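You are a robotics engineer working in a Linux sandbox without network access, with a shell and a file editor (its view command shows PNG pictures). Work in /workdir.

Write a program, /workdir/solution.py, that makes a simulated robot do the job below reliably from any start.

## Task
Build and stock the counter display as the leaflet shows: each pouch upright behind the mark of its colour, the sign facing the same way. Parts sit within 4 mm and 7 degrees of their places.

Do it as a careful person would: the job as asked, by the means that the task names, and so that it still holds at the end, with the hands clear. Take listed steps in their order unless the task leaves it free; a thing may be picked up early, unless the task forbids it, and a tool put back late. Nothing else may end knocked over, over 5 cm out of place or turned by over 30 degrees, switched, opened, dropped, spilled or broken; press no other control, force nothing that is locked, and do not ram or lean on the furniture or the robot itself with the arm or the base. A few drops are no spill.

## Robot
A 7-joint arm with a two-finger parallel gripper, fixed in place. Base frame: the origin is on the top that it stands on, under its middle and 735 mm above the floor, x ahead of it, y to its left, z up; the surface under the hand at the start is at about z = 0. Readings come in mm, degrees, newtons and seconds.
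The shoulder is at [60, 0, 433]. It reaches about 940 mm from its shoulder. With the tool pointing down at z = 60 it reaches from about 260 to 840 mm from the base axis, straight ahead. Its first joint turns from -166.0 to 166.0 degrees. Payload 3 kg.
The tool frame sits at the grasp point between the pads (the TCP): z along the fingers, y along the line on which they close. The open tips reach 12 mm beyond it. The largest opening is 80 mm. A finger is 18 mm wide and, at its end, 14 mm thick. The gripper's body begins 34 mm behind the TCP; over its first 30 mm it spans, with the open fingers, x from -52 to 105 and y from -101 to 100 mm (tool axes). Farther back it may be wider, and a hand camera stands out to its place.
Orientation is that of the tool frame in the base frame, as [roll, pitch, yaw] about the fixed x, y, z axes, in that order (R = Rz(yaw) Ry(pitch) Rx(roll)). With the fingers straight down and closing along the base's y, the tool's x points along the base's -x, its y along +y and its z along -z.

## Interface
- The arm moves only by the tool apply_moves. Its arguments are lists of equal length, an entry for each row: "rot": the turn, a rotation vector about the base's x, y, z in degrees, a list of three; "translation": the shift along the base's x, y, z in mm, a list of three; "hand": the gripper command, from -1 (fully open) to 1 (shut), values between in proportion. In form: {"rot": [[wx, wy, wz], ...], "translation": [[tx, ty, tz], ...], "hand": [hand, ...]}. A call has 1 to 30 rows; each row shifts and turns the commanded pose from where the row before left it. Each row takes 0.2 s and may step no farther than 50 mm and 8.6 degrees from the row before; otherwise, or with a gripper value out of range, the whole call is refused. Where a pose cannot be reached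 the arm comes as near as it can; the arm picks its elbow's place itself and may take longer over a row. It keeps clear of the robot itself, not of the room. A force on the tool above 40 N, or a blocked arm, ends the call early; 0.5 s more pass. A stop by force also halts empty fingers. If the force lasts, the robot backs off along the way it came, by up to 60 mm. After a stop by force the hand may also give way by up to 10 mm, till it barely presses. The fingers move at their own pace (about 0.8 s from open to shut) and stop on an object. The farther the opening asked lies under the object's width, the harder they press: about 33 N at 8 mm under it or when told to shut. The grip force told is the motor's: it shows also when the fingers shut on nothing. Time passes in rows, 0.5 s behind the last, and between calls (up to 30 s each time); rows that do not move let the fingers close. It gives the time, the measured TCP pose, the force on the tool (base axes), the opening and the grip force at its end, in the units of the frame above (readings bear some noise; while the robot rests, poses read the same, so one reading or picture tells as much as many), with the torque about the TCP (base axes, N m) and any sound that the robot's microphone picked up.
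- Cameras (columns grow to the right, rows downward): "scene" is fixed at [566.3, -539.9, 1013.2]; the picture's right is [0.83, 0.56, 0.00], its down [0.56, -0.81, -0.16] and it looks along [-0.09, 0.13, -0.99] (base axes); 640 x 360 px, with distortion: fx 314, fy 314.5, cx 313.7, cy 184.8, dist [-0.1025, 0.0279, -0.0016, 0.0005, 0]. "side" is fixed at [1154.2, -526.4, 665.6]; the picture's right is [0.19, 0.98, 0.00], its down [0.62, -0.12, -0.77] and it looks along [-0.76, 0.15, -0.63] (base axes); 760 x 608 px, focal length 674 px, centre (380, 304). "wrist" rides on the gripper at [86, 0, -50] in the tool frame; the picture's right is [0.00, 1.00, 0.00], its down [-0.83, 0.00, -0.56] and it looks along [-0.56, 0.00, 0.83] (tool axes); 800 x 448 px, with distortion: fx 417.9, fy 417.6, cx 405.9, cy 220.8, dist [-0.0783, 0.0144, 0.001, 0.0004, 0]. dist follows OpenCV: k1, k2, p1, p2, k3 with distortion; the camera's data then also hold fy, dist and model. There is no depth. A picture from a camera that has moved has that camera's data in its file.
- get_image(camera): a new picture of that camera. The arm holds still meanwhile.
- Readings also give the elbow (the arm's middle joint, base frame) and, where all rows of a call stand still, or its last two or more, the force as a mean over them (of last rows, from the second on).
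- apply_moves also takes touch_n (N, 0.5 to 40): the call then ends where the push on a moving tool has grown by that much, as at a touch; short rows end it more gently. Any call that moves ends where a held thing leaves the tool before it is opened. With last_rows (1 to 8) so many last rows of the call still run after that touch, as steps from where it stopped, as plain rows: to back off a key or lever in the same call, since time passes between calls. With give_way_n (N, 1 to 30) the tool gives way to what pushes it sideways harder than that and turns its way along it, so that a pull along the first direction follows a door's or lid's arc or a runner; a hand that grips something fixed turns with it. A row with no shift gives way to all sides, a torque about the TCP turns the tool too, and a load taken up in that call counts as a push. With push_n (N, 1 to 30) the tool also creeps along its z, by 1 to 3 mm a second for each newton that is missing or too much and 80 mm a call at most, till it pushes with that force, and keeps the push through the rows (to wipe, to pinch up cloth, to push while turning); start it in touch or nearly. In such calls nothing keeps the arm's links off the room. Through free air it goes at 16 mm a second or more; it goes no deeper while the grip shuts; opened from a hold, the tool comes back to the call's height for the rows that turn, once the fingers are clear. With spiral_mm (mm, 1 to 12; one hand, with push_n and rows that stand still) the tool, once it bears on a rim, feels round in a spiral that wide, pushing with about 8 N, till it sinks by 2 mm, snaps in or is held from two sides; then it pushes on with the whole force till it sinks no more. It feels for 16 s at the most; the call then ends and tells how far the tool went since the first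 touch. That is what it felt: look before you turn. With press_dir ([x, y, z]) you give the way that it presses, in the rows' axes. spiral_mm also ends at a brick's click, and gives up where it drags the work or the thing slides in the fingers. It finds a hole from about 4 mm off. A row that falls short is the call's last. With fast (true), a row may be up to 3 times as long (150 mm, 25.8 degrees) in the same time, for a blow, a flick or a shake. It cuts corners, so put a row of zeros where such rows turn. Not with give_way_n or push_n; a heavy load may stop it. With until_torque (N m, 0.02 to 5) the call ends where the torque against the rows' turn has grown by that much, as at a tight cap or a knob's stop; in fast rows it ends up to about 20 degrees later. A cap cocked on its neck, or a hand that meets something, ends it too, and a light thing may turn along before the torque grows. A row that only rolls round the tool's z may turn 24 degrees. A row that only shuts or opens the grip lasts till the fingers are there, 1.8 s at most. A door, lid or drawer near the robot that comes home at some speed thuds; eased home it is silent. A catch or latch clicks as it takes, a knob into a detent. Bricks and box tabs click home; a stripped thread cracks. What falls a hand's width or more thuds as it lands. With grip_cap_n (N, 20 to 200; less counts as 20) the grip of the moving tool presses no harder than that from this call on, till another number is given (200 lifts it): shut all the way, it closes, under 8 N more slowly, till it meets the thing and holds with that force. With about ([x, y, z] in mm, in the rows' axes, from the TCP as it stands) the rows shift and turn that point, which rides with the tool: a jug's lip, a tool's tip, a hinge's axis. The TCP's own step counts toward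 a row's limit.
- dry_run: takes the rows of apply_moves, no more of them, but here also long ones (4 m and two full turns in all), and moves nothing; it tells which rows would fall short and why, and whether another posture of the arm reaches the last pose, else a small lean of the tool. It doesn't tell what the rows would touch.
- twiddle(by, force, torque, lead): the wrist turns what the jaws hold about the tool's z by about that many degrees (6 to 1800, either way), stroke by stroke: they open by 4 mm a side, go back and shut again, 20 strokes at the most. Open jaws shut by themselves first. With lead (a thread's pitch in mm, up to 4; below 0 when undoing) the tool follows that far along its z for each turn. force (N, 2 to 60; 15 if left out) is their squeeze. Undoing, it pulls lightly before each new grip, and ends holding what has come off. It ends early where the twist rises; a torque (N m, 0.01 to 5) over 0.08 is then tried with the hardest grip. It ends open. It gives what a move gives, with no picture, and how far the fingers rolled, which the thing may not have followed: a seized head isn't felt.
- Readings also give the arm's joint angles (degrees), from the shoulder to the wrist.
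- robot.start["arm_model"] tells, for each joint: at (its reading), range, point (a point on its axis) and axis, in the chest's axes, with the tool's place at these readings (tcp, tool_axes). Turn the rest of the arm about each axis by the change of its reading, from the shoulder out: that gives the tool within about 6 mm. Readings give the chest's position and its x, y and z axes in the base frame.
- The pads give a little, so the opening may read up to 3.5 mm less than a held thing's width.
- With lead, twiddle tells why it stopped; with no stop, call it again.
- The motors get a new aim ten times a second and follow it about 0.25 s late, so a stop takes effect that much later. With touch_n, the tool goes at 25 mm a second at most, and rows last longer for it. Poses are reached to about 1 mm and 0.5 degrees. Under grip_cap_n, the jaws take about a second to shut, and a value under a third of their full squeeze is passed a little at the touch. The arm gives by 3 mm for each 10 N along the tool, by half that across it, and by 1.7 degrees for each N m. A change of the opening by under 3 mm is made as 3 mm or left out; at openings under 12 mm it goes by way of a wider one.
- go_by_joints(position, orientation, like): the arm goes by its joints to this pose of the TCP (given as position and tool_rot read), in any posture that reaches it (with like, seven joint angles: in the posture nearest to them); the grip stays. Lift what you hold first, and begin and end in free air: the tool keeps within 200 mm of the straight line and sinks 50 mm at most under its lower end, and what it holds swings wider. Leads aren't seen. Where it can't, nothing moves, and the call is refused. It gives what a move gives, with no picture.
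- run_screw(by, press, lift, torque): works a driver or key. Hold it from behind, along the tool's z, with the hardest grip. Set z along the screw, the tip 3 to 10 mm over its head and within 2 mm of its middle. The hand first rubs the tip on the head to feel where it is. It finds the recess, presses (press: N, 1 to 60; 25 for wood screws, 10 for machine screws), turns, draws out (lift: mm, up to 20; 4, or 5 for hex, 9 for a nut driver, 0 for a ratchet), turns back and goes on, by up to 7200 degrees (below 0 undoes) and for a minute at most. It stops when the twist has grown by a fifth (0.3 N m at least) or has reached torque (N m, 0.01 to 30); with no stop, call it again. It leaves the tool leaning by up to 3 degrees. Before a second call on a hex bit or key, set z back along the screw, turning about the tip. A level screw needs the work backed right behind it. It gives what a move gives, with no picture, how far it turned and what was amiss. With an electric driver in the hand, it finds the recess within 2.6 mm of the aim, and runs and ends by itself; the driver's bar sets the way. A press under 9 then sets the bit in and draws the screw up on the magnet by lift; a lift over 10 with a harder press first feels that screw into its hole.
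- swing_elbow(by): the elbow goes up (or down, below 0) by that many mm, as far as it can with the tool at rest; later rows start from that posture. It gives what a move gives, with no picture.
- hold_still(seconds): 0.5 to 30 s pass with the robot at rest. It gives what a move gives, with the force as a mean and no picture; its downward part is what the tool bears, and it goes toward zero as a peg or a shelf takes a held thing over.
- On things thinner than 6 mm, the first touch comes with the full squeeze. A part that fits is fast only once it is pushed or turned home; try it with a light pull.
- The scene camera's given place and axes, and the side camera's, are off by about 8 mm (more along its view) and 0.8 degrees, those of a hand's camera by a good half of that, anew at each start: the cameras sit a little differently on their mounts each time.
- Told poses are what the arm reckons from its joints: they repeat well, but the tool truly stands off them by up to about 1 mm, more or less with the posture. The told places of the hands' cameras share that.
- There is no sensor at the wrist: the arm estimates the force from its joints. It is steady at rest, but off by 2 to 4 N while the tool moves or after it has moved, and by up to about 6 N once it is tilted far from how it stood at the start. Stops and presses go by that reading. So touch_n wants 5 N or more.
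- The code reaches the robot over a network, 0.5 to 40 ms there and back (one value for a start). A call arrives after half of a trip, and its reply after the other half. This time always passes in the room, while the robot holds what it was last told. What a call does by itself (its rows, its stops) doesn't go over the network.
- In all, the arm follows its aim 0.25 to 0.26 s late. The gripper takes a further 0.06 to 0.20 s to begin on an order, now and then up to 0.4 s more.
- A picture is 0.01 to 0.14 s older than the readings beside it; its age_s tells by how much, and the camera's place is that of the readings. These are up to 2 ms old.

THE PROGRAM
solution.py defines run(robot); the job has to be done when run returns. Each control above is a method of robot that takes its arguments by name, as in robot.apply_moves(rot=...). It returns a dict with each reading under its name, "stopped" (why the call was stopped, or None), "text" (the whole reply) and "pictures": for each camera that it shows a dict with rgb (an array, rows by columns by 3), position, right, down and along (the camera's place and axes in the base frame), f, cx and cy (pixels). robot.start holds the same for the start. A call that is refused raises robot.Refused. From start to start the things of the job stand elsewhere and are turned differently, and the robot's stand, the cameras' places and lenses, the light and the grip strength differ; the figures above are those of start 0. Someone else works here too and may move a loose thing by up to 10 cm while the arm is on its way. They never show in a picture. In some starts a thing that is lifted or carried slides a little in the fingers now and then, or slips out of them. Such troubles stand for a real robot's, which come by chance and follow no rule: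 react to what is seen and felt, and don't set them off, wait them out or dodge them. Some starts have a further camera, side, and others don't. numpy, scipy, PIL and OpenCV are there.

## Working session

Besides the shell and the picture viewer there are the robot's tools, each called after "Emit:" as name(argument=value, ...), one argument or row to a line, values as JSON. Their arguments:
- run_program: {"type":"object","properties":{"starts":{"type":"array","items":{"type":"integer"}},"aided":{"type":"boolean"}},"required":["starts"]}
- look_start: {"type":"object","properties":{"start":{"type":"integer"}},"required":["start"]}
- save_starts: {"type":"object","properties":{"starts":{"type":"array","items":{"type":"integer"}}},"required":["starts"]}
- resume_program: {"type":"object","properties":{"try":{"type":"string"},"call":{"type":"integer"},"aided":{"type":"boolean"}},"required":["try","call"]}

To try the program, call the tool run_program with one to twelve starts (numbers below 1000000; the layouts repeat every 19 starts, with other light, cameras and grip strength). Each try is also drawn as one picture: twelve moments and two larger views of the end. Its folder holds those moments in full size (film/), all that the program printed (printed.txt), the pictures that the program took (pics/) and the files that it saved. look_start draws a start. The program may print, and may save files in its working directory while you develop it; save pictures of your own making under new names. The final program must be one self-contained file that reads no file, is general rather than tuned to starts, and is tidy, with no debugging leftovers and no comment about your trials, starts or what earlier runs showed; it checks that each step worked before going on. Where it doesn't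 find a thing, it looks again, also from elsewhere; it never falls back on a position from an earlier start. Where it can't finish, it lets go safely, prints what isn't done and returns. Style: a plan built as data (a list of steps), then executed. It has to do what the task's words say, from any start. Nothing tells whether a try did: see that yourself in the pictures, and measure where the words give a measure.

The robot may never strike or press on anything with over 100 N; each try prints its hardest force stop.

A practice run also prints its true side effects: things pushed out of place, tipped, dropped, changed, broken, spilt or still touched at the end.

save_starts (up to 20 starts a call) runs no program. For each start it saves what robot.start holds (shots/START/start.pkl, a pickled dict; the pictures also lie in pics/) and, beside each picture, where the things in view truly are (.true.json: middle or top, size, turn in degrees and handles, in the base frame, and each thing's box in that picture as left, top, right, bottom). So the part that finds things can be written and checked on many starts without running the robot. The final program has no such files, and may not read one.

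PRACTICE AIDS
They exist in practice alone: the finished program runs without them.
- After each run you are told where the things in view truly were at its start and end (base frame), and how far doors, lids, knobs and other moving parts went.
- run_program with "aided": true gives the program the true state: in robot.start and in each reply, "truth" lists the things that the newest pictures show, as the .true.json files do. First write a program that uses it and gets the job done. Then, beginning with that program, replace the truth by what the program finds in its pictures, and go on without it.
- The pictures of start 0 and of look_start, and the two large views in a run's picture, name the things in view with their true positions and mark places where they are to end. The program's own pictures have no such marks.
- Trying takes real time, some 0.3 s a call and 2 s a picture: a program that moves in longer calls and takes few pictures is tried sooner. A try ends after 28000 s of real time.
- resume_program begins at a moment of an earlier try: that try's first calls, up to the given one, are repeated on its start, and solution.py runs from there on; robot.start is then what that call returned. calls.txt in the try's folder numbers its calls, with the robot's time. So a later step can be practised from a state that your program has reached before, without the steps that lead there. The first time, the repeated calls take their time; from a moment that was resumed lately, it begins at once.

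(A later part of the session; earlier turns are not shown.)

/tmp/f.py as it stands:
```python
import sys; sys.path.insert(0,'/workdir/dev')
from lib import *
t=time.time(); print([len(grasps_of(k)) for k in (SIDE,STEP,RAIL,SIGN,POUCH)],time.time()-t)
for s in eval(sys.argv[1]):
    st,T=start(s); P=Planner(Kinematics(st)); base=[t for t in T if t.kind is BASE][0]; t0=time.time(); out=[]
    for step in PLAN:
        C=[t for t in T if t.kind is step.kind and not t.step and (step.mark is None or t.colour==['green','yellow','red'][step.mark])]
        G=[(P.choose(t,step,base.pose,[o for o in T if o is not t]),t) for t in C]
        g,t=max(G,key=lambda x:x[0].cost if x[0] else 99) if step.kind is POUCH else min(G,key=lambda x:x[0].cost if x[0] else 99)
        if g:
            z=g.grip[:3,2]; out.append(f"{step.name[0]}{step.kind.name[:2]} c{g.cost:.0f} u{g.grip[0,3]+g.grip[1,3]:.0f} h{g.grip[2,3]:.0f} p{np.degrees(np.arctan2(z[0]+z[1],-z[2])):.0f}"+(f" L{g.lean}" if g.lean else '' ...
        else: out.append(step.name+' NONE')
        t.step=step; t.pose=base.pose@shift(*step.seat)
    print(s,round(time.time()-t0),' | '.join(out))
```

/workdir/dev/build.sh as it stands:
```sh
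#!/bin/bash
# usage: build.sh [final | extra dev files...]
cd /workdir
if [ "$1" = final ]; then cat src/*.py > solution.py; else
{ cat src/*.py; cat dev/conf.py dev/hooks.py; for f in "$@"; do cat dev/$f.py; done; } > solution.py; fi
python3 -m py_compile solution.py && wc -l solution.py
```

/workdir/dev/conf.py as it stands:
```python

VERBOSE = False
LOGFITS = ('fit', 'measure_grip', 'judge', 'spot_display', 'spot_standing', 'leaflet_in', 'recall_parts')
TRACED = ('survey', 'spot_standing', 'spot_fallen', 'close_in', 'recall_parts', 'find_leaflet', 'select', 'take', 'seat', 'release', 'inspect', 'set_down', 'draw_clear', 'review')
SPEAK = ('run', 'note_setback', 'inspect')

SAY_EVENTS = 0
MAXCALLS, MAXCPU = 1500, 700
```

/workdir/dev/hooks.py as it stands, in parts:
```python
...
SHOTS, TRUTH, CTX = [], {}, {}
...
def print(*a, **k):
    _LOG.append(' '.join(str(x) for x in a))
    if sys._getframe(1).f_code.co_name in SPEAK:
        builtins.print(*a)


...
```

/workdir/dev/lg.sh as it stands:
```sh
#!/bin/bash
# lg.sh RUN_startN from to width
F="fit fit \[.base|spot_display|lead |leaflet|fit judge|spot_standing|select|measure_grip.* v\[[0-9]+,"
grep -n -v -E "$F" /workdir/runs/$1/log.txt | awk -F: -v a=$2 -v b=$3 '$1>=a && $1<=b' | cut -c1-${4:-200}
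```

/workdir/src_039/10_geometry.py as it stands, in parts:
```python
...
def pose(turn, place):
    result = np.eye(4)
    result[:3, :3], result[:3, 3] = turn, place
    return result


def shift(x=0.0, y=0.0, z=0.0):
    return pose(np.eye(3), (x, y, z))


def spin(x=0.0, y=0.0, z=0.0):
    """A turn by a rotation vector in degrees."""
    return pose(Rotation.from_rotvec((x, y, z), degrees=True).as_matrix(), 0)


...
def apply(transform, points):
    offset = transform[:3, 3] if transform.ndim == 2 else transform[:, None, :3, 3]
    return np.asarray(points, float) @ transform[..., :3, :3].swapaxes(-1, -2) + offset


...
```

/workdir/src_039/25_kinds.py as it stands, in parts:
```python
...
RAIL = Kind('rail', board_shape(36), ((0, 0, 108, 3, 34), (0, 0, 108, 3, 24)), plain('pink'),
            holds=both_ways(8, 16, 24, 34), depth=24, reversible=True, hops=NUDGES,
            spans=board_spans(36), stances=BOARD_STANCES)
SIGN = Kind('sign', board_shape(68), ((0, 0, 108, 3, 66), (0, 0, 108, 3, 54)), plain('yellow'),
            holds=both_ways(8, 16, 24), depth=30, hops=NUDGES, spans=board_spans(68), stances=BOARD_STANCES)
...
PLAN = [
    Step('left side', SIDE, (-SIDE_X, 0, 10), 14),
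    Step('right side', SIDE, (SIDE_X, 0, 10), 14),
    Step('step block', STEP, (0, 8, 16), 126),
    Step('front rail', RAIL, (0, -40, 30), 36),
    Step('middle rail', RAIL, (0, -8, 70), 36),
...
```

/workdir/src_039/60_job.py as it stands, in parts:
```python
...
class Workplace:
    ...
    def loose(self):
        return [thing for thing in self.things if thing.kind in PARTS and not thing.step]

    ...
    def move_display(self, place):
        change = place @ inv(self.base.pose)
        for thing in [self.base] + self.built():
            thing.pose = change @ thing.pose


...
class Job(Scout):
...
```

```bash
cd /workdir; cat src/55_astray.py; cat src/20_vision.py
```

```text
# ---------------------------------------------------------------- finding parts that have fallen


@lru_cache(maxsize=None)
def facets(kind):
    """Points all over what is coloured of a part, the normals there, and the likeness from which each counts.

    A pouch's label weighs most; its contents are pale.
    """
    corners = np.vstack([kind.shape.points, box((-21, 21), (-6, 6), (5,))]) if kind is POUCH else kind.shape.hull
    hull = ConvexHull(corners)
    triangles = corners[hull.simplices]
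    areas = np.linalg.norm(np.cross(triangles[:, 1] - triangles[:, 0], triangles[:, 2] - triangles[:, 0]), axis=1)
    chosen = np.searchsorted(np.cumsum(areas) / areas.sum(), (np.arange(160) + 0.5) / 160)
    points = (np.random.default_rng(0).dirichlet(np.ones(3), len(chosen))[:, :, None] * triangles[chosen]).sum(1)
    normals = hull.equations[chosen, :3]
    if kind is not POUCH:
        return points, normals, 0.35
    label = (points[:, 2] > 61) & (np.abs(normals[:, 1]) > 0.7)
    return points, normals * np.where(label, 2.5, 0.7)[:, None], np.where(label, 0.5, 0.14)


def distinct(kind, poses, count):
    """The first poses that put a part elsewhere than those before them."""
    marks = apply(poses, kind.shape.middle + box(*zip(-kind.shape.half, kind.shape.half)))
    chosen, left = [], np.ones(len(poses), bool)
    while left.any() and len(chosen) < count:
        chosen.append(left.argmax())
        left &= np.linalg.norm(marks[:, :, None] - marks[chosen[-1]], axis=3).min(2).mean(1) > 9
    return poses[chosen]


def patches(view, colour, width):
    """The likeness to a colour, with lettering filled in and without what is more than so many pixels across."""
    likeness = np.maximum(view.likeness(colour), 0.25 * view.likeness(colour, 0.75))
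    likeness = cv2.morphologyEx(likeness, cv2.MORPH_CLOSE, np.ones((5, 5)))
    coarse = cv2.morphologyEx(cv2.resize(likeness, None, fx=0.25, fy=0.25), cv2.MORPH_CLOSE, np.ones((3, 3)))
    disc = cv2.getStructuringElement(cv2.MORPH_ELLIPSE, (round(width / 4),) * 2)
    broad = cv2.dilate(cv2.morphologyEx(coarse, cv2.MORPH_OPEN, disc, borderValue=0), np.ones((5, 5)))
    return cv2.GaussianBlur(likeness * (cv2.resize(broad, view.size) < 0.4), (0, 0), 1.5)


class Evidence:
    """Where the views show a part's colour that no known thing accounts for."""

    def __init__(self, views, kind, colour, centre, known):
        self.kind, self.centre, self.known = kind, centre, known
        self.random, self.layers = np.random.default_rng(0), []
        for view in views:
            alike = np.isfinite(view.depths([part for thing in known for part in thing.showing(colour)]))
            caps = np.where(cv2.dilate(alike.astype(np.uint8), np.ones((7, 7))), 0.2, 1.0)
            width = 3 * np.median(kind.shape.half) * view.focal[0] / (math.dist(view.eye[:3, 3], centre) - 40)
            self.layers.append((view, patches(view, colour, width), caps, view.depths(known)))

    def at(self, points, level):
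        """For each view, from 1 where a point is twice as like that colour as level to -1 where it is not at all."""
        for view, likeness, caps, depths in self.layers:
            pixels = view.project(points)
            cells = tuple(np.moveaxis(np.clip(np.rint(pixels), 0, view.size - 1).astype(int), -1, 0)[::-1])
            shown = view.contains(pixels) & ((points - view.eye[:3, 3]) @ view.eye[:3, 2] < depths[cells] + 5)
            yield view, np.where(shown, np.minimum(likeness[cells] / level - 1, caps[cells]), -0.1)

    def sunk(self, poses):
        return -apply(poses, self.kind.shape.hull)[..., 2].min(1).clip(max=0)

    def score(self, poses):
        """How much of that colour the part covers in each pose, less what else it covers."""
        points, normals, levels = facets(self.kind)
        points, total = apply(poses, points), 0
        for view, gains in self.at(points, levels):
            sights = view.eye[:3, 3] - points.mean(1)
            sights = np.einsum('nij,ni->nj', poses[:, :3, :3], sights / np.linalg.norm(sights, axis=1, keepdims=True))
            total = total + (gains * (sights @ normals.T).clip(0)).mean(1)
        return 4 * total / len(self.layers) - 0.03 * self.sunk(poses)

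    def scatter(self, seeds, count=9000):
        """Poses near those in which a part may rest, each with some point of it on a seed; the best first."""
        random = self.random
        poses = nudge(random.normal(size=(count, 6)) * (0, 0, 0, 15, 15, 0)) @ nudges(5, random.uniform(0, 360, count))
        poses = poses @ random.choice(STANCES, count)
        anchors = np.einsum('nij,nj->ni', poses[:, :3, :3], random.choice(facets(self.kind)[0], count))
        poses[:, :3, 3] = random.choice(seeds, count) - anchors
        poses[:, 2, 3] += self.sunk(poses)
        return poses[np.argsort(-self.score(poses))]

    def improve(self, poses, sizes):
        """Lets each pose climb by random steps of these sizes; the best first."""
        middle, rows = shift(*self.kind.shape.middle), np.arange(len(poses))
        for size in sizes:
            shape = (len(poses), 1500 // len(poses), 6)
            steps = size * self.random.normal(size=shape) * self.random.uniform(0, 1.2, shape)
            steps[:, 0] = 0
            trials = poses[:, None] @ middle @ nudge(steps.reshape(-1, 6)).reshape(*shape[:2], 4, 4) @ inv(middle)
            poses = trials[rows, self.score(trials.reshape(-1, 4, 4)).reshape(shape[:2]).argmax(1)]
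        return poses[np.argsort(-self.score(poses))]

    def possible(self, place):
        return not any(Thing(self.kind, place).pierces(other) for other in self.known)

    def search(self, radius, barred=()):
        """The likeliest poses near the centre but off some places, the best first."""
        grid = box(*[np.arange(x - radius, x + radius + 1, 8) for x in self.centre[:2]], np.arange(4, 200, 8))
        seeds = grid[np.mean([gains for _, gains in self.at(grid, np.min(facets(self.kind)[2]))], 0) > 0.25]
        for place in barred:
            seeds = seeds[np.linalg.norm(seeds - place, axis=1) > 70]
        if len(seeds) < 5:
            return np.zeros((0, 4, 4))
        poses = self.improve(distinct(self.kind, self.scatter(seeds), 50), (10, 8, 6))
        poses = self.improve(distinct(self.kind, poses, 14), (5, 4, 3))
        return poses[self.score(poses) > 0.02]


def find_astray(views, kind, colour, centre, radius, known):
    """The fit of a part at any height and tilt, from its colour and its edges, or None."""
    evidence = Evidence(views, kind, colour, centre, known)
    poses = evidence.search(radius)
    if not len(poses):
        return None
    lengthwise = shift(*kind.shape.middle) @ spin(y=90 * (kind.shape.half.argmax() == 2))
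    rolls = [lengthwise @ spin(z=end) @ spin(x=roll) @ inv(lengthwise) for end in (0, 180) for roll in range(0, 360, 90)]
    poses = evidence.improve(np.array([place @ roll for place in distinct(kind, poses, 3) for roll in rolls]), (7, 5, 4, 3, 2, 1.5))
    scores, fits = evidence.score(poses), []
    if scores[0] < 0.1:
        return None
    starts = poses[scores > 0.6 * scores[0]][:10]
    for doubt in (4, 8, 12, 6):
        for place in starts:
            fit = fit_edges(views, kind.shape, place, (doubt,) * 3 + (2 + doubt / 2,) * 3, known)
            fit = fit_edges(views, kind.shape, fit.pose, ADRIFT, known)
            if not (fit.ample() and evidence.possible(fit.pose)):
                fit.support = 0.0
            fits.append((fit.support + 0.2 * evidence.score(fit.pose[None])[0] / scores[0], fit))
        leaders = [fit for _, fit in sorted(fits, key=lambda fit: -fit[0])[:3]]
        if leaders[0].support > 0.8:
            break
        starts = [*poses[:3], *[fit.pose for fit in leaders], *[laid(kind, fit.pose) for fit in leaders]]
    return leaders[0] if leaders[0].support > kind.sure + 0.04 else None


# ---------------------------------------------------------------- pictures and edge fitting

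# Doubts for edge fits: shifts along and turns about the x, y and z of a part or, for a held one, of the tool.
STILL = (1.5, 1.5, 0.6, 0.3, 0.3, 0.7)
NUDGED = (2.5, 2.5, 0.6, 0.3, 0.3, 1)
ACROSS = (0.3, 1.2, 0.4, 0.3, 0.3, 0.7)
REGISTERED = (1, 1, 1, 0.1, 0.1, 0.1)
ADRIFT = (1.5, 1.5, 1.5, 2, 2, 2)
ROUGH = (7, 7, 10, 1.2, 1.2, 3)
FIRM = (0.8, 1.2, 0.6, 0.4, 0.4, 0.4)
SLID = (1, 1.2, 6, 0.6, 3, 0.5)
SWUNG = (3, 1.2, 6, 0.6, 14, 0.5)
TWISTED = (3, 3, 3, 6, 5, 4)


def sample(image, pixels):
    return cv2.remap(image, pixels.astype(np.float32), None, cv2.INTER_CUBIC, borderMode=cv2.BORDER_REPLICATE)


class View:
    """One picture with its camera.  eye is the camera's pose: x right, y down, z along the view."""

    def __init__(self, picture):
        self.rgb = np.asarray(picture['rgb'])
        self.smooth = cv2.GaussianBlur(self.rgb.astype(np.float32), (0, 0), 0.6)
        axes = Rotation.from_matrix(np.array([picture[key] for key in ('right', 'down', 'along')]).T).as_matrix()
        self.told = pose(axes, picture['position'])
        self.eye = self.told
        self.focal = np.array([picture['f'], picture.get('fy', picture['f'])])
        self.centre = np.array([picture['cx'], picture['cy']])
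        self.lens = picture.get('dist', [0] * 5)
        self.size = np.array(self.rgb.shape[1::-1])
        self.tool = None
        self.opening = None
        self.carried = []
        self.counter_tint = None
        self.likenesses = {}

    @cached_property
    def vividness(self):
        """How pure the colour is, with thin lettering filled in."""
        purity = 1 - (self.smooth.min(2) + 8) / (self.smooth.max(2) + 8)
        return cv2.morphologyEx(purity, cv2.MORPH_CLOSE, cv2.getStructuringElement(cv2.MORPH_ELLIPSE, (7, 7)))

    @cached_property
    def tint(self):
        return -np.diff(np.log(cv2.GaussianBlur(self.smooth, (0, 0), 1).clip(0) + 8))

    def likeness(self, colour, strength=1.0):
        """How well each pixel shows a colour, from 0 to 1.  With less strength, paler shades count as well."""
        if (colour, strength) in self.likenesses:
            return self.likenesses[colour, strength]
        if colour in TINTS:
            off = (self.tint - self.counter_tint - TINTS[colour][:2]) / TINTS[colour][2:]
            likeness = np.exp(-0.7 * (off ** 4).sum(2))
        else:
            hue, width, purity = COLOURS[colour]
            hues = cv2.cvtColor(self.smooth, cv2.COLOR_RGB2HSV)[..., 0]
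            pure = np.clip(0.5 + (self.vividness - strength * purity) / 0.16, 0, 1)
            likeness = np.exp(-(wrap(hues - hue) / width) ** 4) * pure
        return self.likenesses.setdefault((colour, strength), likeness.astype(np.float32))

    def project(self, points, eye=None):
        """Pixels of the points; those behind or far beside the camera land outside the picture."""
        local = apply(inv(self.eye if eye is None else eye), points)
        depth = np.maximum(local[..., 2], 1e-3)
        x, y = np.clip(local[..., 0] / depth, -1.6, 1.6), np.clip(local[..., 1] / depth, -1.6, 1.6)
        k1, k2, p1, p2, k3 = self.lens
        r2 = x * x + y * y
        gain = 1 + r2 * (k1 + r2 * (k2 + r2 * k3))
        bent = np.stack([x * gain + 2 * p1 * x * y + p2 * (r2 + 2 * x * x),
                         y * gain + 2 * p2 * x * y + p1 * (r2 + 2 * y * y)], -1)
        return bent * self.focal + self.centre

    def contains(self, pixels, margin=5):
        return ((pixels > margin) & (pixels < self.size - 1 - margin)).all(-1)

    def blocked(self, points, others, shape=None):
        """At what share of its length each line of sight meets the hand, its load or another thing; inf if not."""
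        blockers = [(other.shape, other.pose, 0.8) for other in (*others, *self.carried)]
        if shape is not None:
            blockers.append((*shape, -0.1))
        if self.tool is not None:
            blockers.append((finger_shape(round(self.opening)), self.tool, 2.0))
        shares = np.full(len(points), np.inf)
        for blocker, place, grown in blockers:
            back = inv(place)
            local, eye = apply(back, points), apply(back, self.eye[:3, 3])
            ray = local - eye
            share = np.clip(ray @ (blocker.middle - eye) / (ray * ray).sum(1), 0, 1)
            close = np.linalg.norm(eye + share[:, None] * ray - blocker.middle, axis=1) < blocker.radius + 3
            if close.any():
                shares[close] = np.minimum(shares[close], blocker.entry(eye, local[close], grown))
        return shares

    def open_to(self, points, shape=None, others=()):
        """Which points are in the picture and not hidden."""
        seen = self.contains(self.project(points))
        seen[seen] = np.isinf(self.blocked(points[seen], others, shape))
        return seen

    def depths(self, things):
        """How far along the view the things are at each pixel; inf where there is none."""
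        grid = np.stack(np.meshgrid(*[np.arange(1.5, size, 4) for size in self.size]), -1)
        flat = cv2.undistortPoints(((grid - self.centre) / self.focal).reshape(-1, 1, 2), np.eye(3), np.array(self.lens, float))
        shares = self.blocked(apply(self.eye, 2000 * np.c_[flat[:, 0], np.ones(len(flat))]), things)
        return 2000 * shares.reshape(grid.shape[:2]).repeat(4, 0).repeat(4, 1)[:self.size[1], :self.size[0]]


class Probes:
    """Short scans across the edges that a thing should show in a view."""

    def __init__(self, view, shape, place, chosen, reach):
        self.view, self.reach = view, reach
        self.local = shape.points[chosen]
        points = apply(place, self.local)
        self.pixels = view.project(points)
        along = view.project(points + shape.tangents[chosen] @ place[:3, :3].T) - self.pixels
        along /= np.linalg.norm(along, axis=1, keepdims=True) + 1e-9
        self.normals = along[:, ::-1] * (-1, 1)
        self.weights = self.uncrowded(shape.edge_numbers[chosen])
        steps = np.arange(-reach - 1, reach + 1.1, 0.5)
        line = self.pixels[:, None] + steps[:, None] * self.normals[:, None]
        image = view.vividness if shape.labelled else view.smooth
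        scan = sum(sample(image, line + k * along[:, None]) for k in (-1.5, 0, 1.5)) / 3
        if shape.labelled:
            slope = 6 * (scan[:, :-2] - scan[:, 2:]).clip(0)
        else:
            scan /= 2 * np.sqrt(scan.mean((1, 2), keepdims=True).clip(0) + 20)
            slope = np.linalg.norm(scan[:, 2:] - scan[:, :-2], axis=2)
        before, self.slope, after = slope[:, :-2], slope[:, 1:-1], slope[:, 2:]
        floor = max(0.1, 2.2 * np.percentile(slope, 30))
        self.peaks = (self.slope > before) & (self.slope >= after) & (self.slope > floor)
        self.strength = np.where(self.peaks, self.slope / (self.slope + 3 * floor), 0)
        self.offsets = steps[2:-2] + 0.25 * (before - after) / np.minimum(before - 2 * self.slope + after, -1e-6)

    def uncrowded(self, edge_numbers):
        """Less weight where a parallel edge lies so close that the two blur into one."""
        weights = np.ones(len(self.pixels))
        a, b = cKDTree(self.pixels).query_pairs(9, output_type='ndarray').T
        across = np.abs(((self.pixels[a] - self.pixels[b]) * self.normals[a]).sum(1))
        parallel = np.abs((self.normals[a] * self.normals[b]).sum(1)) > 0.95
        crowded = (edge_numbers[a] != edge_numbers[b]) & parallel & (across < 3.2)
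        weights[a[crowded]] = weights[b[crowded]] = 0.15
        return weights

    def slopes(self, transforms):
        """How far each edge moves across itself under each of these changed poses (thing, eye)."""
        moved = [self.view.project(apply(place, self.local), eye) for place, eye in transforms]
        return ((np.array(moved) - self.pixels) * self.normals).sum(2).T

    def votes(self, offsets, blur):
        """The support for each column of trial offsets."""
        width = np.arange(-int(4 * blur) - 1, int(4 * blur) + 2)
        table = np.zeros_like(self.strength)
        padded = np.pad(self.strength, ((0, 0), (len(width) // 2,) * 2))
        for start, k in enumerate(width):
            np.maximum(table, padded[:, start:start + table.shape[1]] * np.exp(-(k / 2 / blur) ** 2 / 2), out=table)
        table[:, [0, -1]] = 0
        index = np.clip(np.rint(2 * (offsets + self.reach)), 0, table.shape[1] - 1).astype(int)
        return self.weights @ np.take_along_axis(table, index, 1)

    def nearest(self, blur):
        """The offset of the likeliest edge in each scan, and its weight (0 where there is none)."""
        score = np.where(self.peaks, np.sqrt(self.slope) * np.exp(-(self.offsets / blur) ** 2 / 2), 0)
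        rows, best = np.arange(len(score)), score.argmax(1)
        return self.offsets[rows, best], self.strength[rows, best] * self.weights

    def found(self):
        return (self.peaks & (np.abs(self.offsets) < 0.9)).any(1)


@dataclass
class Fit:
    pose: np.ndarray
    support: float = 0.0    # the share of the expected edges that are there
    count: float = 0.0      # how many edge points were expected
    ends: float = 0.0       # the same share for the edges that fix the place along the pivot's x
    witnesses: int = 0      # in how many views some of its edges are there

    def good(self, support=0.6, count=25):
        return self.support >= support and self.count >= count

    def ample(self):
        """Whether it rests on enough to tell of a part that was not known to be there."""
        return self.count > 45 and self.witnesses > 1


def probe(views, shape, place, others, reach, shown=None):
    """Probes for each view, and which edge points they stand for."""
    if shown is None:
        shown = [view.open_to(apply(place, shape.points), (shape, place), others) for view in views]
    return [Probes(view, shape, place, chosen, reach) for view, chosen in zip(views, shown) if chosen.sum() > 3], shown


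def fit_edges(views, shape, place, doubt, others=(), pivot=None):
    """Moves a shape from a guessed pose till its edges lie on those in the views.

    doubt holds the guess's standard deviations: shifts along and turns about the axes of pivot,
    a pose in the shape's frame.
    """
    doubt = np.maximum(np.array(doubt, float), 1e-4)
    pivot = shift(*shape.middle) if pivot is None else pivot
    change, width = np.zeros(6), 1.0
    random = np.random.default_rng(0)

    def placed(step):
        return place @ pivot @ nudge(step) @ inv(pivot)

    def linear(probes):
        return probes.slopes([(placed(change + 0.01 * axis), None) for axis in np.eye(6)]) / 0.01

    for _ in range(4):
        scans, _ = probe(views, shape, placed(change), others, 1)
        if not scans:
            return Fit(place)
        slopes = [linear(scan) for scan in scans]
        sway = np.percentile(np.linalg.norm(np.vstack(slopes) * doubt * width, axis=1), 70)
        if sway < 1:
            break
        scans, _ = probe(views, shape, placed(change), others, int(min(3 * sway + 3, 70)))
        trials, scale = random.normal(size=(1500, 6)) * doubt * width, width
        for _ in range(3):
            trials[0] = 0 if scale == width else trials[0]
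            score = sum(scan.votes(slope @ trials.T, max(0.7, sway * scale / width / 5))
                        for scan, slope in zip(scans, slopes))
            score = score / (score.max() + 1e-9) - 0.004 * (((change + trials) / doubt) ** 2).sum(1)
            leaders = trials[np.argsort(-score)[:20]]
            scale *= 0.4
            trials = np.vstack([leaders, np.repeat(leaders, 30, 0) + random.normal(size=(600, 6)) * doubt * scale])
        change, width = change + leaders[0], width * 0.3
    shown = None
    for blur in (2.5, 2.0, 1.5, 1.2, 1.0, 1.0):
        scans, shown = probe(views, shape, placed(change), others, 5, shown)
        if not scans:
            return Fit(place)
        slopes = np.vstack([linear(scan) for scan in scans])
        offsets, weights = np.hstack([scan.nearest(blur) for scan in scans])
        step = np.zeros(6)
        for _ in range(4):
            trust = weights / (1 + ((offsets - slopes @ step) / (0.4 * blur)) ** 2) ** 2 / EDGE_NOISE ** 2
            normal = slopes.T * trust @ slopes + np.diag(doubt ** -2)
            step = np.linalg.solve(normal, slopes.T @ (trust * offsets) - change / doubt ** 2)
        change += step
    weights, found = np.hstack([(scan.weights, scan.found()) for scan in scans])
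    across = weights * (np.abs(slopes[:, 0]) > 0.3 * np.linalg.norm(slopes[:, :3], axis=1))
    return Fit(placed(change), weights @ found / weights.sum(), weights.sum(), across @ found / (across.sum() + 1),
               sum(scan.weights @ scan.found() > 2 + 0.2 * scan.weights.sum() for scan in scans))


def calibrate(views, shape, place, mount):
    """Fits the hand camera's offset on its mount and a level shape's pose to views from all round.

    Returns the offset, the pose, and the worst view's share of edges that are where they should be.
    """
    doubt = np.r_[6, 6, 12, 1, 1, 1, 20, 20, 0.7, 0.1, 0.1, 5, np.tile([0.3, 0.3, 0.3, 0.03, 0.03, 0.03], len(views))]
    sightings = []
    for view in views:
        view.eye = view.told @ mount
        own = fit_edges([view], shape, place, (6, 6, 6, 0.8, 0.8, 1.5))
        own = fit_edges([view], shape, own.pose, (1, 1, 2, 0.5, 0.5, 0.3))
        scans, _ = probe([view], shape, own.pose, (), 5)
        if not scans or not own.good():
            return mount, place, 0.0
        offsets, weights = scans[0].nearest(1.0)
        sightings.append((scans[0], offsets, weights / (1 + (offsets / 0.4) ** 2) ** 2))
    level = shift(*place[:2, 3]) @ spin(z=yaw_of(place))

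    def misfits(values):
        return [scan.slopes([(level @ nudge(values[6:12]), scan.view.told @ nudge(values[:6]) @ nudge(wobble))])[:, 0]
                - offsets for (scan, offsets, _), wobble in zip(sightings, values[12:].reshape(-1, 6))]

    def cost(values):
        edges = [misfit * np.sqrt(weights) / EDGE_NOISE for misfit, (_, _, weights) in zip(misfits(values), sightings)]
        return np.hstack(edges + [values / doubt])

    values = least_squares(cost, np.zeros(len(doubt)), x_scale=doubt, max_nfev=12).x
    wobble = np.abs(values[12:] / doubt[12:]).max()
    shares = [np.average(np.abs(misfit) < 1, weights=weights) for misfit, (_, _, weights) in zip(misfits(values), sightings)]
    return nudge(values[:6]), level @ nudge(values[6:12]), min(shares) if wobble < 6 else 0.0
```

```bash
cd /workdir; cat > dev/i2.py <<'EOF'


SUBSET, POOL, DROPS, SHARE, SEED, LOW = [0, 1, 2, 3], None, [2], (0.0, 0.7), 1, 0.4
MAXCALLS, MAXCPU = 900, 520
EOF
cat > dev/moved.py <<'EOF'


_seat1, _take1 = Job.seat, Job.take


def _away(rng):
    return shift(*apply(spin(z=rng.uniform(0, 360)), (rng.uniform(50, 100), 0, 0)))


def _seat2(self, step):
    if step is PLAN[1] and not CTX.get('m1'):
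        CTX['m1'] = True
        rng = np.random.default_rng(int(abs(self.base.pose[1, 3])))
        self.move_display(_away(rng) @ self.base.pose @ spin(z=rng.uniform(-15, 15)))
        print('INJECT base moved')
    _seat1(self, step)


def _take2(self, part, grasp, step):
    if step is PLAN[3] and not CTX.get('m2'):
        CTX['m2'] = True
        rng = np.random.default_rng(int(abs(self.base.pose[0, 3])))
        way = _away(rng)
        for p in self.loose():
            if p.kind in (RAIL, SIGN):
                p.pose = way @ p.pose
        print('INJECT rails moved', way[:2, 3])
    _take1(self, part, grasp, step)


Job.seat, Job.take = _seat2, _take2
EOF
dev/build.sh i2 inject moved
```

```text
2424 solution.py
```

Emit:
run_program(
  starts=[119,120,123,124],
)

```text
start 119: the program ran to its end; ended at 1097 s after 515 calls; force stops 0; side effects: cd step is still touched; picture: runs/040_start119/film.png
truly, at the start (base frame, mm): display base middle [542.0, 20.0, 12.0], turned -46.0 degrees; display side middle [685.0, -317.0, 90.0], turned 129.0 degrees; display side middle [627.0, -247.0, 90.0], turned 129.0 degrees; blue step block middle [358.0, 319.0, 37.0], turned -27.0 degrees; pink rail middle [817.0, -143.0, 24.0], turned 129.0 degrees; pink rail middle [786.0, -168.0, 24.0], turned 129.0 degrees; pink rail middle [755.0, -193.0, 24.0], turned 129.0 degrees; yellow sign board middle [725.0, -219.0, 40.0], turned 129.0 degrees; chilli pouch middle [417.0, 234.0, 52.0], turned 151.0 degrees; lime pouch middle [347.0, 273.0, 52.0], turned 151.0 degrees; cheese pouch middle [276.0, 311.0, 52.0], turned 151.0 degrees; cheese pouch middle [378.0, 164.0, 52.0], turned 151.0 degrees; chilli pouch middle [308.0, 202.0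, 52.0], turned 151.0 degrees; lime pouch middle [238.0, 241.0, 52.0], turned 151.0 degrees; pouch tray middle [325.0, 233.0, 13.0], turned 151.0 degrees; counter display leaflet middle [317.0, -276.0, 133.0], turned 129.0 degrees
truly, at the end (base frame, mm): display base middle [542.0, 20.0, 12.0], turned -46.0 degrees; display side middle [608.0, -49.0, 94.0], turned -46.0 degrees; display side middle [475.0, 88.0, 94.0], turned -46.0 degrees; blue step block middle [442.0, -110.0, 299.0], turned -110.0 degrees; pink rail middle [817.0, -143.0, 24.0], turned 129.0 degrees; pink rail middle [786.0, -168.0, 24.0], turned 129.0 degrees; pink rail middle [755.0, -193.0, 24.0], turned 129.0 degrees; yellow sign board middle [725.0, -219.0, 40.0], turned 129.0 degrees; chilli pouch middle [384.0, 309.0, 17.0], turned -131.0 degrees; lime pouch middle [298.0, 266.0, 38.0], turned 131.0 degrees; cheese pouch middle [265.0, 317.0, 52.0], turned 151.0 degrees; cheese pouch middle [365.0, 171.0, 52.0], turned 150.0 degrees; chilli pouch middle [308.0, 202.0, 52.0], turned 152.0 degrees; lime pouch middle [237.0, 240.0, 52.0], turned 150.0 degrees; counter display leaflet middle [317.0, -276.0, 133.0], turned 129.0 degrees
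Setback: the display is not where it was
Setback: injected step block
ion=shifts, hand=hand, **options))
                        ~~~~~~~~~~~~~~~~~~~~~~^^^^^^^^^^^^^^^^^^^^^^^^^^^^^^^^^^^^^^^^^^^^^^^^^^^^^
  File "solution.py", line 2227, in call
    raise RuntimeError('cut off for time')
RuntimeError: cut off for time

   base [541.5  19.9] -46.1 marks ('green', 'yellow', 'red')
END calls 516 pics 122 time 1096.7 cpu 519

start 120: the program ran to its end; ended at 872 s after 475 calls; force stops 0; side effects: none; picture: runs/040_start120/film.png
truly, at the start (base frame, mm): display base middle [349.0, -387.0, 12.0], turned 74.0 degrees; display side middle [-16.0, -275.0, 90.0], turned 11.0 degrees; display side middle [73.0, -259.0, 90.0], turned 11.0 degrees; blue step block middle [597.0, -469.0, 37.0], turned -10.0 degrees; pink rail middle [73.0, -475.0, 24.0], turned 11.0 degrees; pink rail middle [65.0, -436.0, 24.0], turned 11.0 degrees; pink rail middle [58.0, -397.0, 24.0], turned 11.0 degrees; yellow sign board middle [51.0, -357.0, 40.0], turned 11.0 degrees; chilli pouch middle [529.0, -393.0, 52.0], turned -10.0 degrees; lime pouch middle [608.0, -407.0, 52.0], turned -10.0 degrees; cheese pouch middle [686.0, -420.0, 52.0], turned -10.0 degrees; cheese pouch middle [542.0, -314.0, 52.0], turned -10.0 degrees; chilli pouch middle [621.0, -328.0, 52.0], turned -10.0 degrees; lime pouch middle [700.0, -341.0, 52.0], turned -10.0 degrees; counter display leaflet middle [456.0, -42.0, 133.0], turned -7.0 degrees; pouch tray middle [615.0, -362.0, 13.0], turned -10.0 degrees
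truly, at the end (base frame, mm): display base middle [346.0, -386.0, 12.0], turned 74.0 degrees; display side middle [320.0, -477.0, 94.0], turned 74.0 degrees; display side middle [374.0, -295.0, 94.0], turned 74.0 degrees; blue step block middle [339.0, -384.0, 47.0], turned 74.0 degrees; pink rail middle [386.0, -398.0, 48.0], turned -106.0 degrees; pink rail middle [65.0, -436.0, 24.0], turned 11.0 degrees; pink rail middle [58.0, -397.0, 24.0], turned 11.0 degrees; yellow sign board middle [51.0, -357.0, 40.0], turned 11.0 degrees; chilli pouch middle [529.0, -393.0, 52.0], turned -10.0 degrees; lime pouch middle [608.0, -407.0, 52.0], turned -10.0 degrees; cheese pouch middle [686.0, -420.0, 52.0], turned -10.0 degrees; cheese pouch middle [542.0, -314.0, 52.0], turned -10.0 degrees; chilli pouch middle [621.0, -328.0, 52.0], turned -10.0 degrees; lime pouch middle [700.0, -341.0, 52.0], turned -10.0 degrees; counter display leaflet middle [456.0, -42.0, 133.0], turned -7.0 degrees; pouch tray middle [615.0, -362.0, 13.0], turned -10.0 degrees
Setback: the display is not where it was
Setback: injected step block low
Setback: the rail is not where it was
The display is done.
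   base [ 346.4 -386.1] 73.4 marks ('green', 'yellow', 'red')
END calls 475 pics 110 time 872.2 cpu 188

start 123: the program ran to its end; ended at 897 s after 463 calls; force stops 0; side effects: none; picture: runs/040_start123/film.png
truly, at the start (base frame, mm): display base middle [444.0, -316.0, 12.0], turned 19.0 degrees; display side middle [108.0, -255.0, 90.0], turned 1.0 degrees; display side middle [198.0, -254.0, 90.0], turned 1.0 degrees; blue step block middle [733.0, -431.0, 37.0], turned -1.0 degrees; pink rail middle [160.0, -468.0, 24.0], turned 1.0 degrees; pink rail middle [159.0, -428.0, 24.0], turned 1.0 degrees; pink rail middle [159.0, -388.0, 24.0], turned 1.0 degrees; yellow sign board middle [159.0, -348.0, 40.0], turned 1.0 degrees; chilli pouch middle [654.0, -367.0, 52.0], turned -1.0 degrees; lime pouch middle [734.0, -368.0, 52.0], turned -1.0 degrees; cheese pouch middle [814.0, -369.0, 52.0], turned -1.0 degrees; cheese pouch middle [655.0, -287.0, 52.0], turned -1.0 degrees; chilli pouch middle [735.0, -288.0, 52.0], turned -1.0 degrees; lime pouch middle [815.0, -289.0, 52.0], turned -1.0 degrees; counter display leaflet middle [473.0, -36.0, 133.0], turned -8.0 degrees
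truly, at the end (base frame, mm): display base middle [443.0, -314.0, 12.0], turned 19.0 degrees; display side middle [533.0, -283.0, 94.0], turned 19.0 degrees; display side middle [354.0, -346.0, 94.0], turned 19.0 degrees; blue step block middle [442.0, -306.0, 47.0], turned 19.0 degrees; pink rail middle [457.0, -352.0, 48.0], turned 19.0 degrees; pink rail middle [159.0, -428.0, 24.0], turned 1.0 degrees; pink rail middle [159.0, -388.0, 24.0], turned 1.0 degrees; yellow sign board middle [159.0, -348.0, 40.0], turned 1.0 degrees; chilli pouch middle [654.0, -367.0, 52.0], turned -1.0 degrees; lime pouch middle [734.0, -368.0, 52.0], turned -1.0 degrees; cheese pouch middle [814.0, -369.0, 52.0], turned -1.0 degrees; cheese pouch middle [655.0, -287.0, 52.0], turned -1.0 degrees; chilli pouch middle [735.0, -288.0, 52.0], turned -1.0 degrees; lime pouch middle [815.0, -289.0, 52.0], turned -1.0 degrees; counter display leaflet middle [473.0, -36.0, 133.0], turned -8.0 degrees; pouch tray middle [734.0, -323.0, 13.0], turned -1.0 degrees
Setback: the display is not where it was
Setback: injected step block
Setback: the rail is not where it was
The display is done.
   base [ 442.3 -314.3] 18.6 marks ('green', 'yellow', 'red')
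END calls 463 pics 114 time 896.9 cpu 202

start 124: the program ran to its end; ended at 874 s after 499 calls; force stops 0; side effects: none; picture: runs/040_start124/film.png
truly, at the start (base frame, mm): display base middle [411.0, -418.0, 12.0], turned 76.0 degrees; display side middle [110.0, -260.0, 90.0], turned -4.0 degrees; display side middle [200.0, -265.0, 90.0], turned -4.0 degrees; blue step block middle [696.0, -484.0, 37.0], turned -3.0 degrees; pink rail middle [147.0, -475.0, 24.0], turned -4.0 degrees; pink rail middle [149.0, -435.0, 24.0], turned -4.0 degrees; pink rail middle [152.0, -396.0, 24.0], turned -4.0 degrees; yellow sign board middle [154.0, -356.0, 40.0], turned -4.0 degrees; chilli pouch middle [620.0, -417.0, 52.0], turned -3.0 degrees; lime pouch middle [700.0, -422.0, 52.0], turned -3.0 degrees; cheese pouch middle [780.0, -426.0, 52.0], turned -3.0 degrees; cheese pouch middle [624.0, -337.0, 52.0], turned -3.0 degrees; chilli pouch middle [704.0, -342.0, 52.0], turned -3.0 degrees; lime pouch middle [784.0, -346.0, 52.0], turned -3.0 degrees; counter display leaflet middle [491.0, -44.0, 133.0], turned 9.0 degrees
truly, at the end (base frame, mm): display base middle [410.0, -419.0, 12.0], turned 76.0 degrees; display side middle [434.0, -327.0, 94.0], turned 76.0 degrees; display side middle [386.0, -511.0, 94.0], turned 76.0 degrees; blue step block middle [402.0, -417.0, 47.0], turned 76.0 degrees; pink rail middle [449.0, -428.0, 48.0], turned 76.0 degrees; pink rail middle [149.0, -435.0, 24.0], turned -4.0 degrees; pink rail middle [152.0, -395.0, 24.0], turned -4.0 degrees; yellow sign board middle [154.0, -356.0, 40.0], turned -4.0 degrees; chilli pouch middle [620.0, -417.0, 52.0], turned -3.0 degrees; lime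 pouch middle [700.0, -422.0, 52.0], turned -3.0 degrees; cheese pouch middle [780.0, -426.0, 52.0], turned -3.0 degrees; cheese pouch middle [624.0, -337.0, 52.0], turned -3.0 degrees; chilli pouch middle [704.0, -342.0, 52.0], turned -3.0 degrees; lime pouch middle [784.0, -346.0, 52.0], turned -3.0 degrees; counter display leaflet middle [491.0, -44.0, 133.0], turned 9.0 degrees; pouch tray middle [702.0, -377.0, 13.0], turned -3.0 degrees
Setback: the left side will not go in
Setback: the display is not where it was
Setback: injected step block low
Setback: the rail is not where it was
The display is done.
   base [ 410.4 -418.4] 75.1 marks ('green', 'yellow', 'red')
END calls 499 pics 113 time 873.9 cpu 158
```

```bash
cd /workdir; grep -n "INJECT\|Setback" runs/040_start119/log.txt; dev/lg.sh 040_start119 120 900 170 | grep -v "EVENT held\|measure_grip" | cut -c1-170 | tail -90
```

```text
83:INJECT base moved
89:Setback: the display is not where it was
131:Setback: injected step block
140:[212] t=358.6 recall_parts
142:    fit recall_parts ['rail'] v[46, 47, 48] d=[ 0.24  0.24 -0.78  0.02 -0.06  0.03] s=0.95 n=540 ends=0.84 w=3
143:    fit recall_parts ['rail'] v[46, 47, 48] d=[ 0.25 -0.06 -0.68  0.18 -0.07  0.  ] s=0.96 n=611 ends=0.84 w=3
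144:    fit recall_parts ['rail'] v[46, 47, 48] d=[ 0.32  0.06 -0.75  0.11 -0.08 -0.  ] s=0.93 n=530 ends=0.77 w=3
145:    fit recall_parts ['sign'] v[46, 47, 48] d=[ 0.02 -0.11 -0.36  0.08 -0.06 -0.01] s=0.97 n=662 ends=0.93 w=3
147:    fit recall_parts ['pouch'] v[49, 50, 51] d=[ 0.3   1.51  0.   -0.    0.   -0.75] s=0.66 n=85 ends=0.69 w=3
148:    fit recall_parts ['pouch'] v[49, 50, 51] d=[ 0.01  4.    0.06 -0.02  0.    0.08] s=0.08 n=110 ends=0.01 w=0
149:    fit recall_parts ['pouch'] v[49, 50, 51] d=[ 0.18 -0.77  0.4   0.06 -0.01 -0.14] s=0.53 n=109 ends=0.19 w=3
150:    fit recall_parts ['pouch'] v[49, 50, 51] d=[ 2.45  2.08  0.07  0.    0.02 -0.15] s=0.08 n=117 ends=0.14 w=0
151:    fit recall_parts ['pouch'] v[49, 50, 51] d=[-0.29  0.59 -0.45  0.04  0.01 -0.15] s=0.43 n=90 ends=0.08 w=3
152:    fit recall_parts ['pouch'] v[49, 50, 51] d=[ 0.41  0.33 -0.69 -0.05  0.    0.64] s=0.76 n=87 ends=0.89 w=3
154:    fit recall_parts ['step block'] v[52, 53, 54] d=[ 0.91 -3.78 -0.93  0.76  0.5  -1.52] s=0.36 n=507 ends=0.44 w=3
155:    missing {'step block blue': 1, 'pouch yellow': 2, 'pouch green': 1, 'pouch red': 1} cpu 4.7 []
162:    missing {'step block blue': 1, 'pouch green': 1, 'pouch red': 1} cpu 10.8 []
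165:    missing {'step block blue': 1, 'pouch green': 1, 'pouch red': 1} cpu 10.2 []
166:[258] t=448.2 spot_fallen
167:[258] t=448.2 close_in
168:[277] t=494.5 close_in
169:    missing {'pouch red': 1} cpu 40.7 [('pouch', [298.0, 267.0, 38.0], 83), ('step block', [407.0, 216.0, 45.0], 90)]
172:    missing {'pouch red': 1} cpu 5.3 [('pouch', [298.0, 267.0, 38.0], 83), ('step block', [407.0, 216.0, 45.0], 90)]
173:[307] t=581.3 spot_fallen
174:[307] t=581.3 close_in
175:    missing {'pouch red': 1} cpu 0.6 [('pouch', [298.0, 267.0, 38.0], 83), ('step block', [407.0, 216.0, 45.0], 90)]
178:    missing {'pouch red': 1} cpu 5.3 [('pouch', [298.0, 267.0, 38.0], 83), ('step block', [407.0, 216.0, 45.0], 90)]
179:[316] t=600.8 spot_fallen
180:[316] t=600.8 close_in
181:    missing {'pouch red': 1} cpu 0.6 [('pouch', [298.0, 267.0, 38.0], 83), ('step block', [407.0, 216.0, 45.0], 90)]
184:    missing {'pouch red': 1} cpu 5.5 [('pouch', [298.0, 267.0, 38.0], 83), ('step block', [407.0, 216.0, 45.0], 90)]
185:[326] t=623.7 spot_fallen
186:[326] t=623.7 close_in
187:    missing {'pouch red': 1} cpu 12.0 [('pouch', [298.0, 267.0, 38.0], 83), ('step block', [407.0, 216.0, 45.0], 90)]
190:    missing {'pouch red': 1} cpu 5.5 [('pouch', [298.0, 267.0, 38.0], 83), ('step block', [407.0, 216.0, 45.0], 90)]
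191:[336] t=660.1 spot_fallen
192:[336] t=660.1 close_in
193:    missing {'pouch red': 1} cpu 4.0 [('pouch', [298.0, 267.0, 38.0], 83), ('step block', [407.0, 216.0, 45.0], 90)]
196:    missing {'pouch red': 1} cpu 4.7 [('pouch', [298.0, 267.0, 38.0], 83), ('step block', [407.0, 216.0, 45.0], 90)]
197:[346] t=685.6 spot_fallen
198:[346] t=685.6 close_in
199:    missing {'pouch red': 1} cpu 18.1 [('pouch', [298.0, 267.0, 38.0], 83), ('step block', [407.0, 216.0, 45.0], 90)]
204:    missing {'pouch red': 1} cpu 4.9 [('pouch', [298.0, 267.0, 38.0], 83), ('step block', [407.0, 216.0, 45.0], 90)]
205:[359] t=728.7 spot_fallen
206:[359] t=728.7 close_in
207:    missing {'pouch red': 1} cpu 0.6 [('pouch', [298.0, 267.0, 38.0], 83), ('step block', [407.0, 216.0, 45.0], 90)]
210:    missing {'pouch red': 1} cpu 4.6 [('pouch', [298.0, 267.0, 38.0], 83), ('step block', [407.0, 216.0, 45.0], 90)]
211:[369] t=753.9 spot_fallen
212:[369] t=753.9 close_in
213:    missing {'pouch red': 1} cpu 0.5 [('pouch', [298.0, 267.0, 38.0], 83), ('step block', [407.0, 216.0, 45.0], 90)]
217:    missing {'pouch red': 1} cpu 166.8 [('pouch', [298.0, 267.0, 38.0], 83), ('step block', [407.0, 216.0, 45.0], 90)]
218:[369] t=753.9 review
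226:    grasp [35.  16.  30.9] z [-0.28 -0.96  0.  ] x [-0.96  0.28  0.  ] lean 0.0 cost 5.5 at [377.46 206.47  44.65] seat False width 61.8 cpu 2.3
227:[380] t=786.7 take step block
228:    fit fit ['step block'] v[99, 100, 101] d=[ 0.89  0.73  0.38 -0.07 -0.01  0.08] s=0.93 n=478 ends=0.88 w=3
229:    fit fit ['step block'] v[99, 100, 101] d=[ 0.89  0.74  0.38 -0.07 -0.01  0.08] s=0.93 n=478 ends=0.86 w=3
230:    fit fit ['step block'] v[99, 100, 101] d=[ 0.02 -0.16  0.04 -0.08  0.09  0.21] s=0.99 n=133 ends=0.98 w=3
233:[404] t=827.0 set_down step block
238:  [413] apply_moves t=871.8 p=[425.3, -87.4, 126.5] F=[3.4, 0.8, 3.6] o=61.6 j=[-20, 50, 0, 102, 10, 101, -174] stop=stopped in row 9: the force on the tool changed b
239:[414] t=872.5 release
240:    set down at [411.78 -80.04  90.3 ] tilt 90.0 cpu 74.5
242:    grasp [70.  16.  30.9] z [-1.   -0.03  0.  ] x [ 0.03 -1.    0.  ] lean 0.0 cost 3.9 at [ 396.22 -106.74   90.3 ] seat False width 61.8 cpu 6.6
243:[416] t=874.9 take step block
244:    fit fit ['step block'] v[105, 106, 107] d=[ 0.33 -0.11  1.07  0.28 -0.02  0.07] s=0.84 n=720 ends=0.88 w=3
245:    fit fit ['step block'] v[105, 106, 107] d=[ 0.33 -0.11  1.07  0.27 -0.02  0.07] s=0.84 n=720 ends=0.88 w=3
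246:    fit fit ['step block'] v[105, 106, 107] d=[-0.2   0.1  -0.09  0.03  0.04  0.02] s=0.84 n=191 ends=0.88 w=3
249:[440] t=917.5 set_down step block
254:  [448] apply_moves t=957.9 p=[449.6, -124.3, 161.0] F=[0.6, 1.7, 4.2] o=61.6 j=[-16, 13, -1, 152, 6, 16, 36] stop=stopped in row 10: the force on the tool changed by
255:[449] t=958.6 release
256:    set down at [ 441.61 -110.37   90.3 ] tilt 90.0 cpu 55.6
258:    grasp [70.  0. 38.] z [-1.    0.    0.03] x [-0.03  0.   -1.  ] lean 0.0 cost 3.9 at [ 414.86 -125.84   90.3 ] seat False width 37.6 cpu 7.0
259:[451] t=961.0 take step block
260:    fit fit ['step block'] v[111, 112, 113] d=[ 0.29 -1.09  0.99 -0.15 -0.1  -0.01] s=0.76 n=673 ends=0.70 w=3
261:    fit fit ['step block'] v[111, 112, 113] d=[ 0.29 -1.09  0.99 -0.15 -0.1  -0.01] s=0.76 n=673 ends=0.69 w=3
262:    fit fit ['step block'] v[111, 112, 113] d=[-0.42 -0.04  0.29 -0.43 -0.13  0.07] s=0.75 n=379 ends=0.49 w=3
265:[476] t=1008.0 set_down step block
270:  [486] apply_moves t=1049.8 p=[448.4, -106.9, 160.7] F=[1.0, 1.3, 3.3] o=38.0 j=[-14, 12, 0, 155, 8, 11, -52] stop=stopped in row 10: the force on the tool changed b
271:[487] t=1050.5 release
272:    set down at [ 441.96 -110.34   90.3 ] tilt 90.0 cpu 56.1
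274:    grasp [ 70. -10.  24.] z [-1.   -0.03  0.  ] x [ 0.03 -1.    0.  ] lean 0.0 cost 3.9 at [ 415.24 -125.86   90.3 ] seat False width 48.0 cpu 7.5
275:[489] t=1052.9 take step block
276:    fit fit ['step block'] v[117, 118, 119] d=[ 0.46  0.   -0.15  0.24 -0.07 -0.03] s=0.77 n=676 ends=0.70 w=3
277:    fit fit ['step block'] v[117, 118, 119] d=[ 0.47 -0.01 -0.16  0.22 -0.06 -0.04] s=0.77 n=676 ends=0.71 w=3
278:    fit fit ['step block'] v[117, 118, 119] d=[ 0.  0.  0. -0.  0.  0.] s=0.00 n=0 ends=0.00 w=0
281:[512] t=1093.0 set_down step block
284:ion=shifts, hand=hand, **options))
285:                        ~~~~~~~~~~~~~~~~~~~~~~^^^^^^^^^^^^^^^^^^^^^^^^^^^^^^^^^^^^^^^^^^^^^^^^^^^^^
286:  File "solution.py", line 2227, in call
287:    raise RuntimeError('cut off for time')
288:RuntimeError: cut off for time
289:
290:   base [541.5  19.9] -46.1 marks ('green', 'yellow', 'red')
291:END calls 516 pics 122 time 1096.7 cpu 519
```

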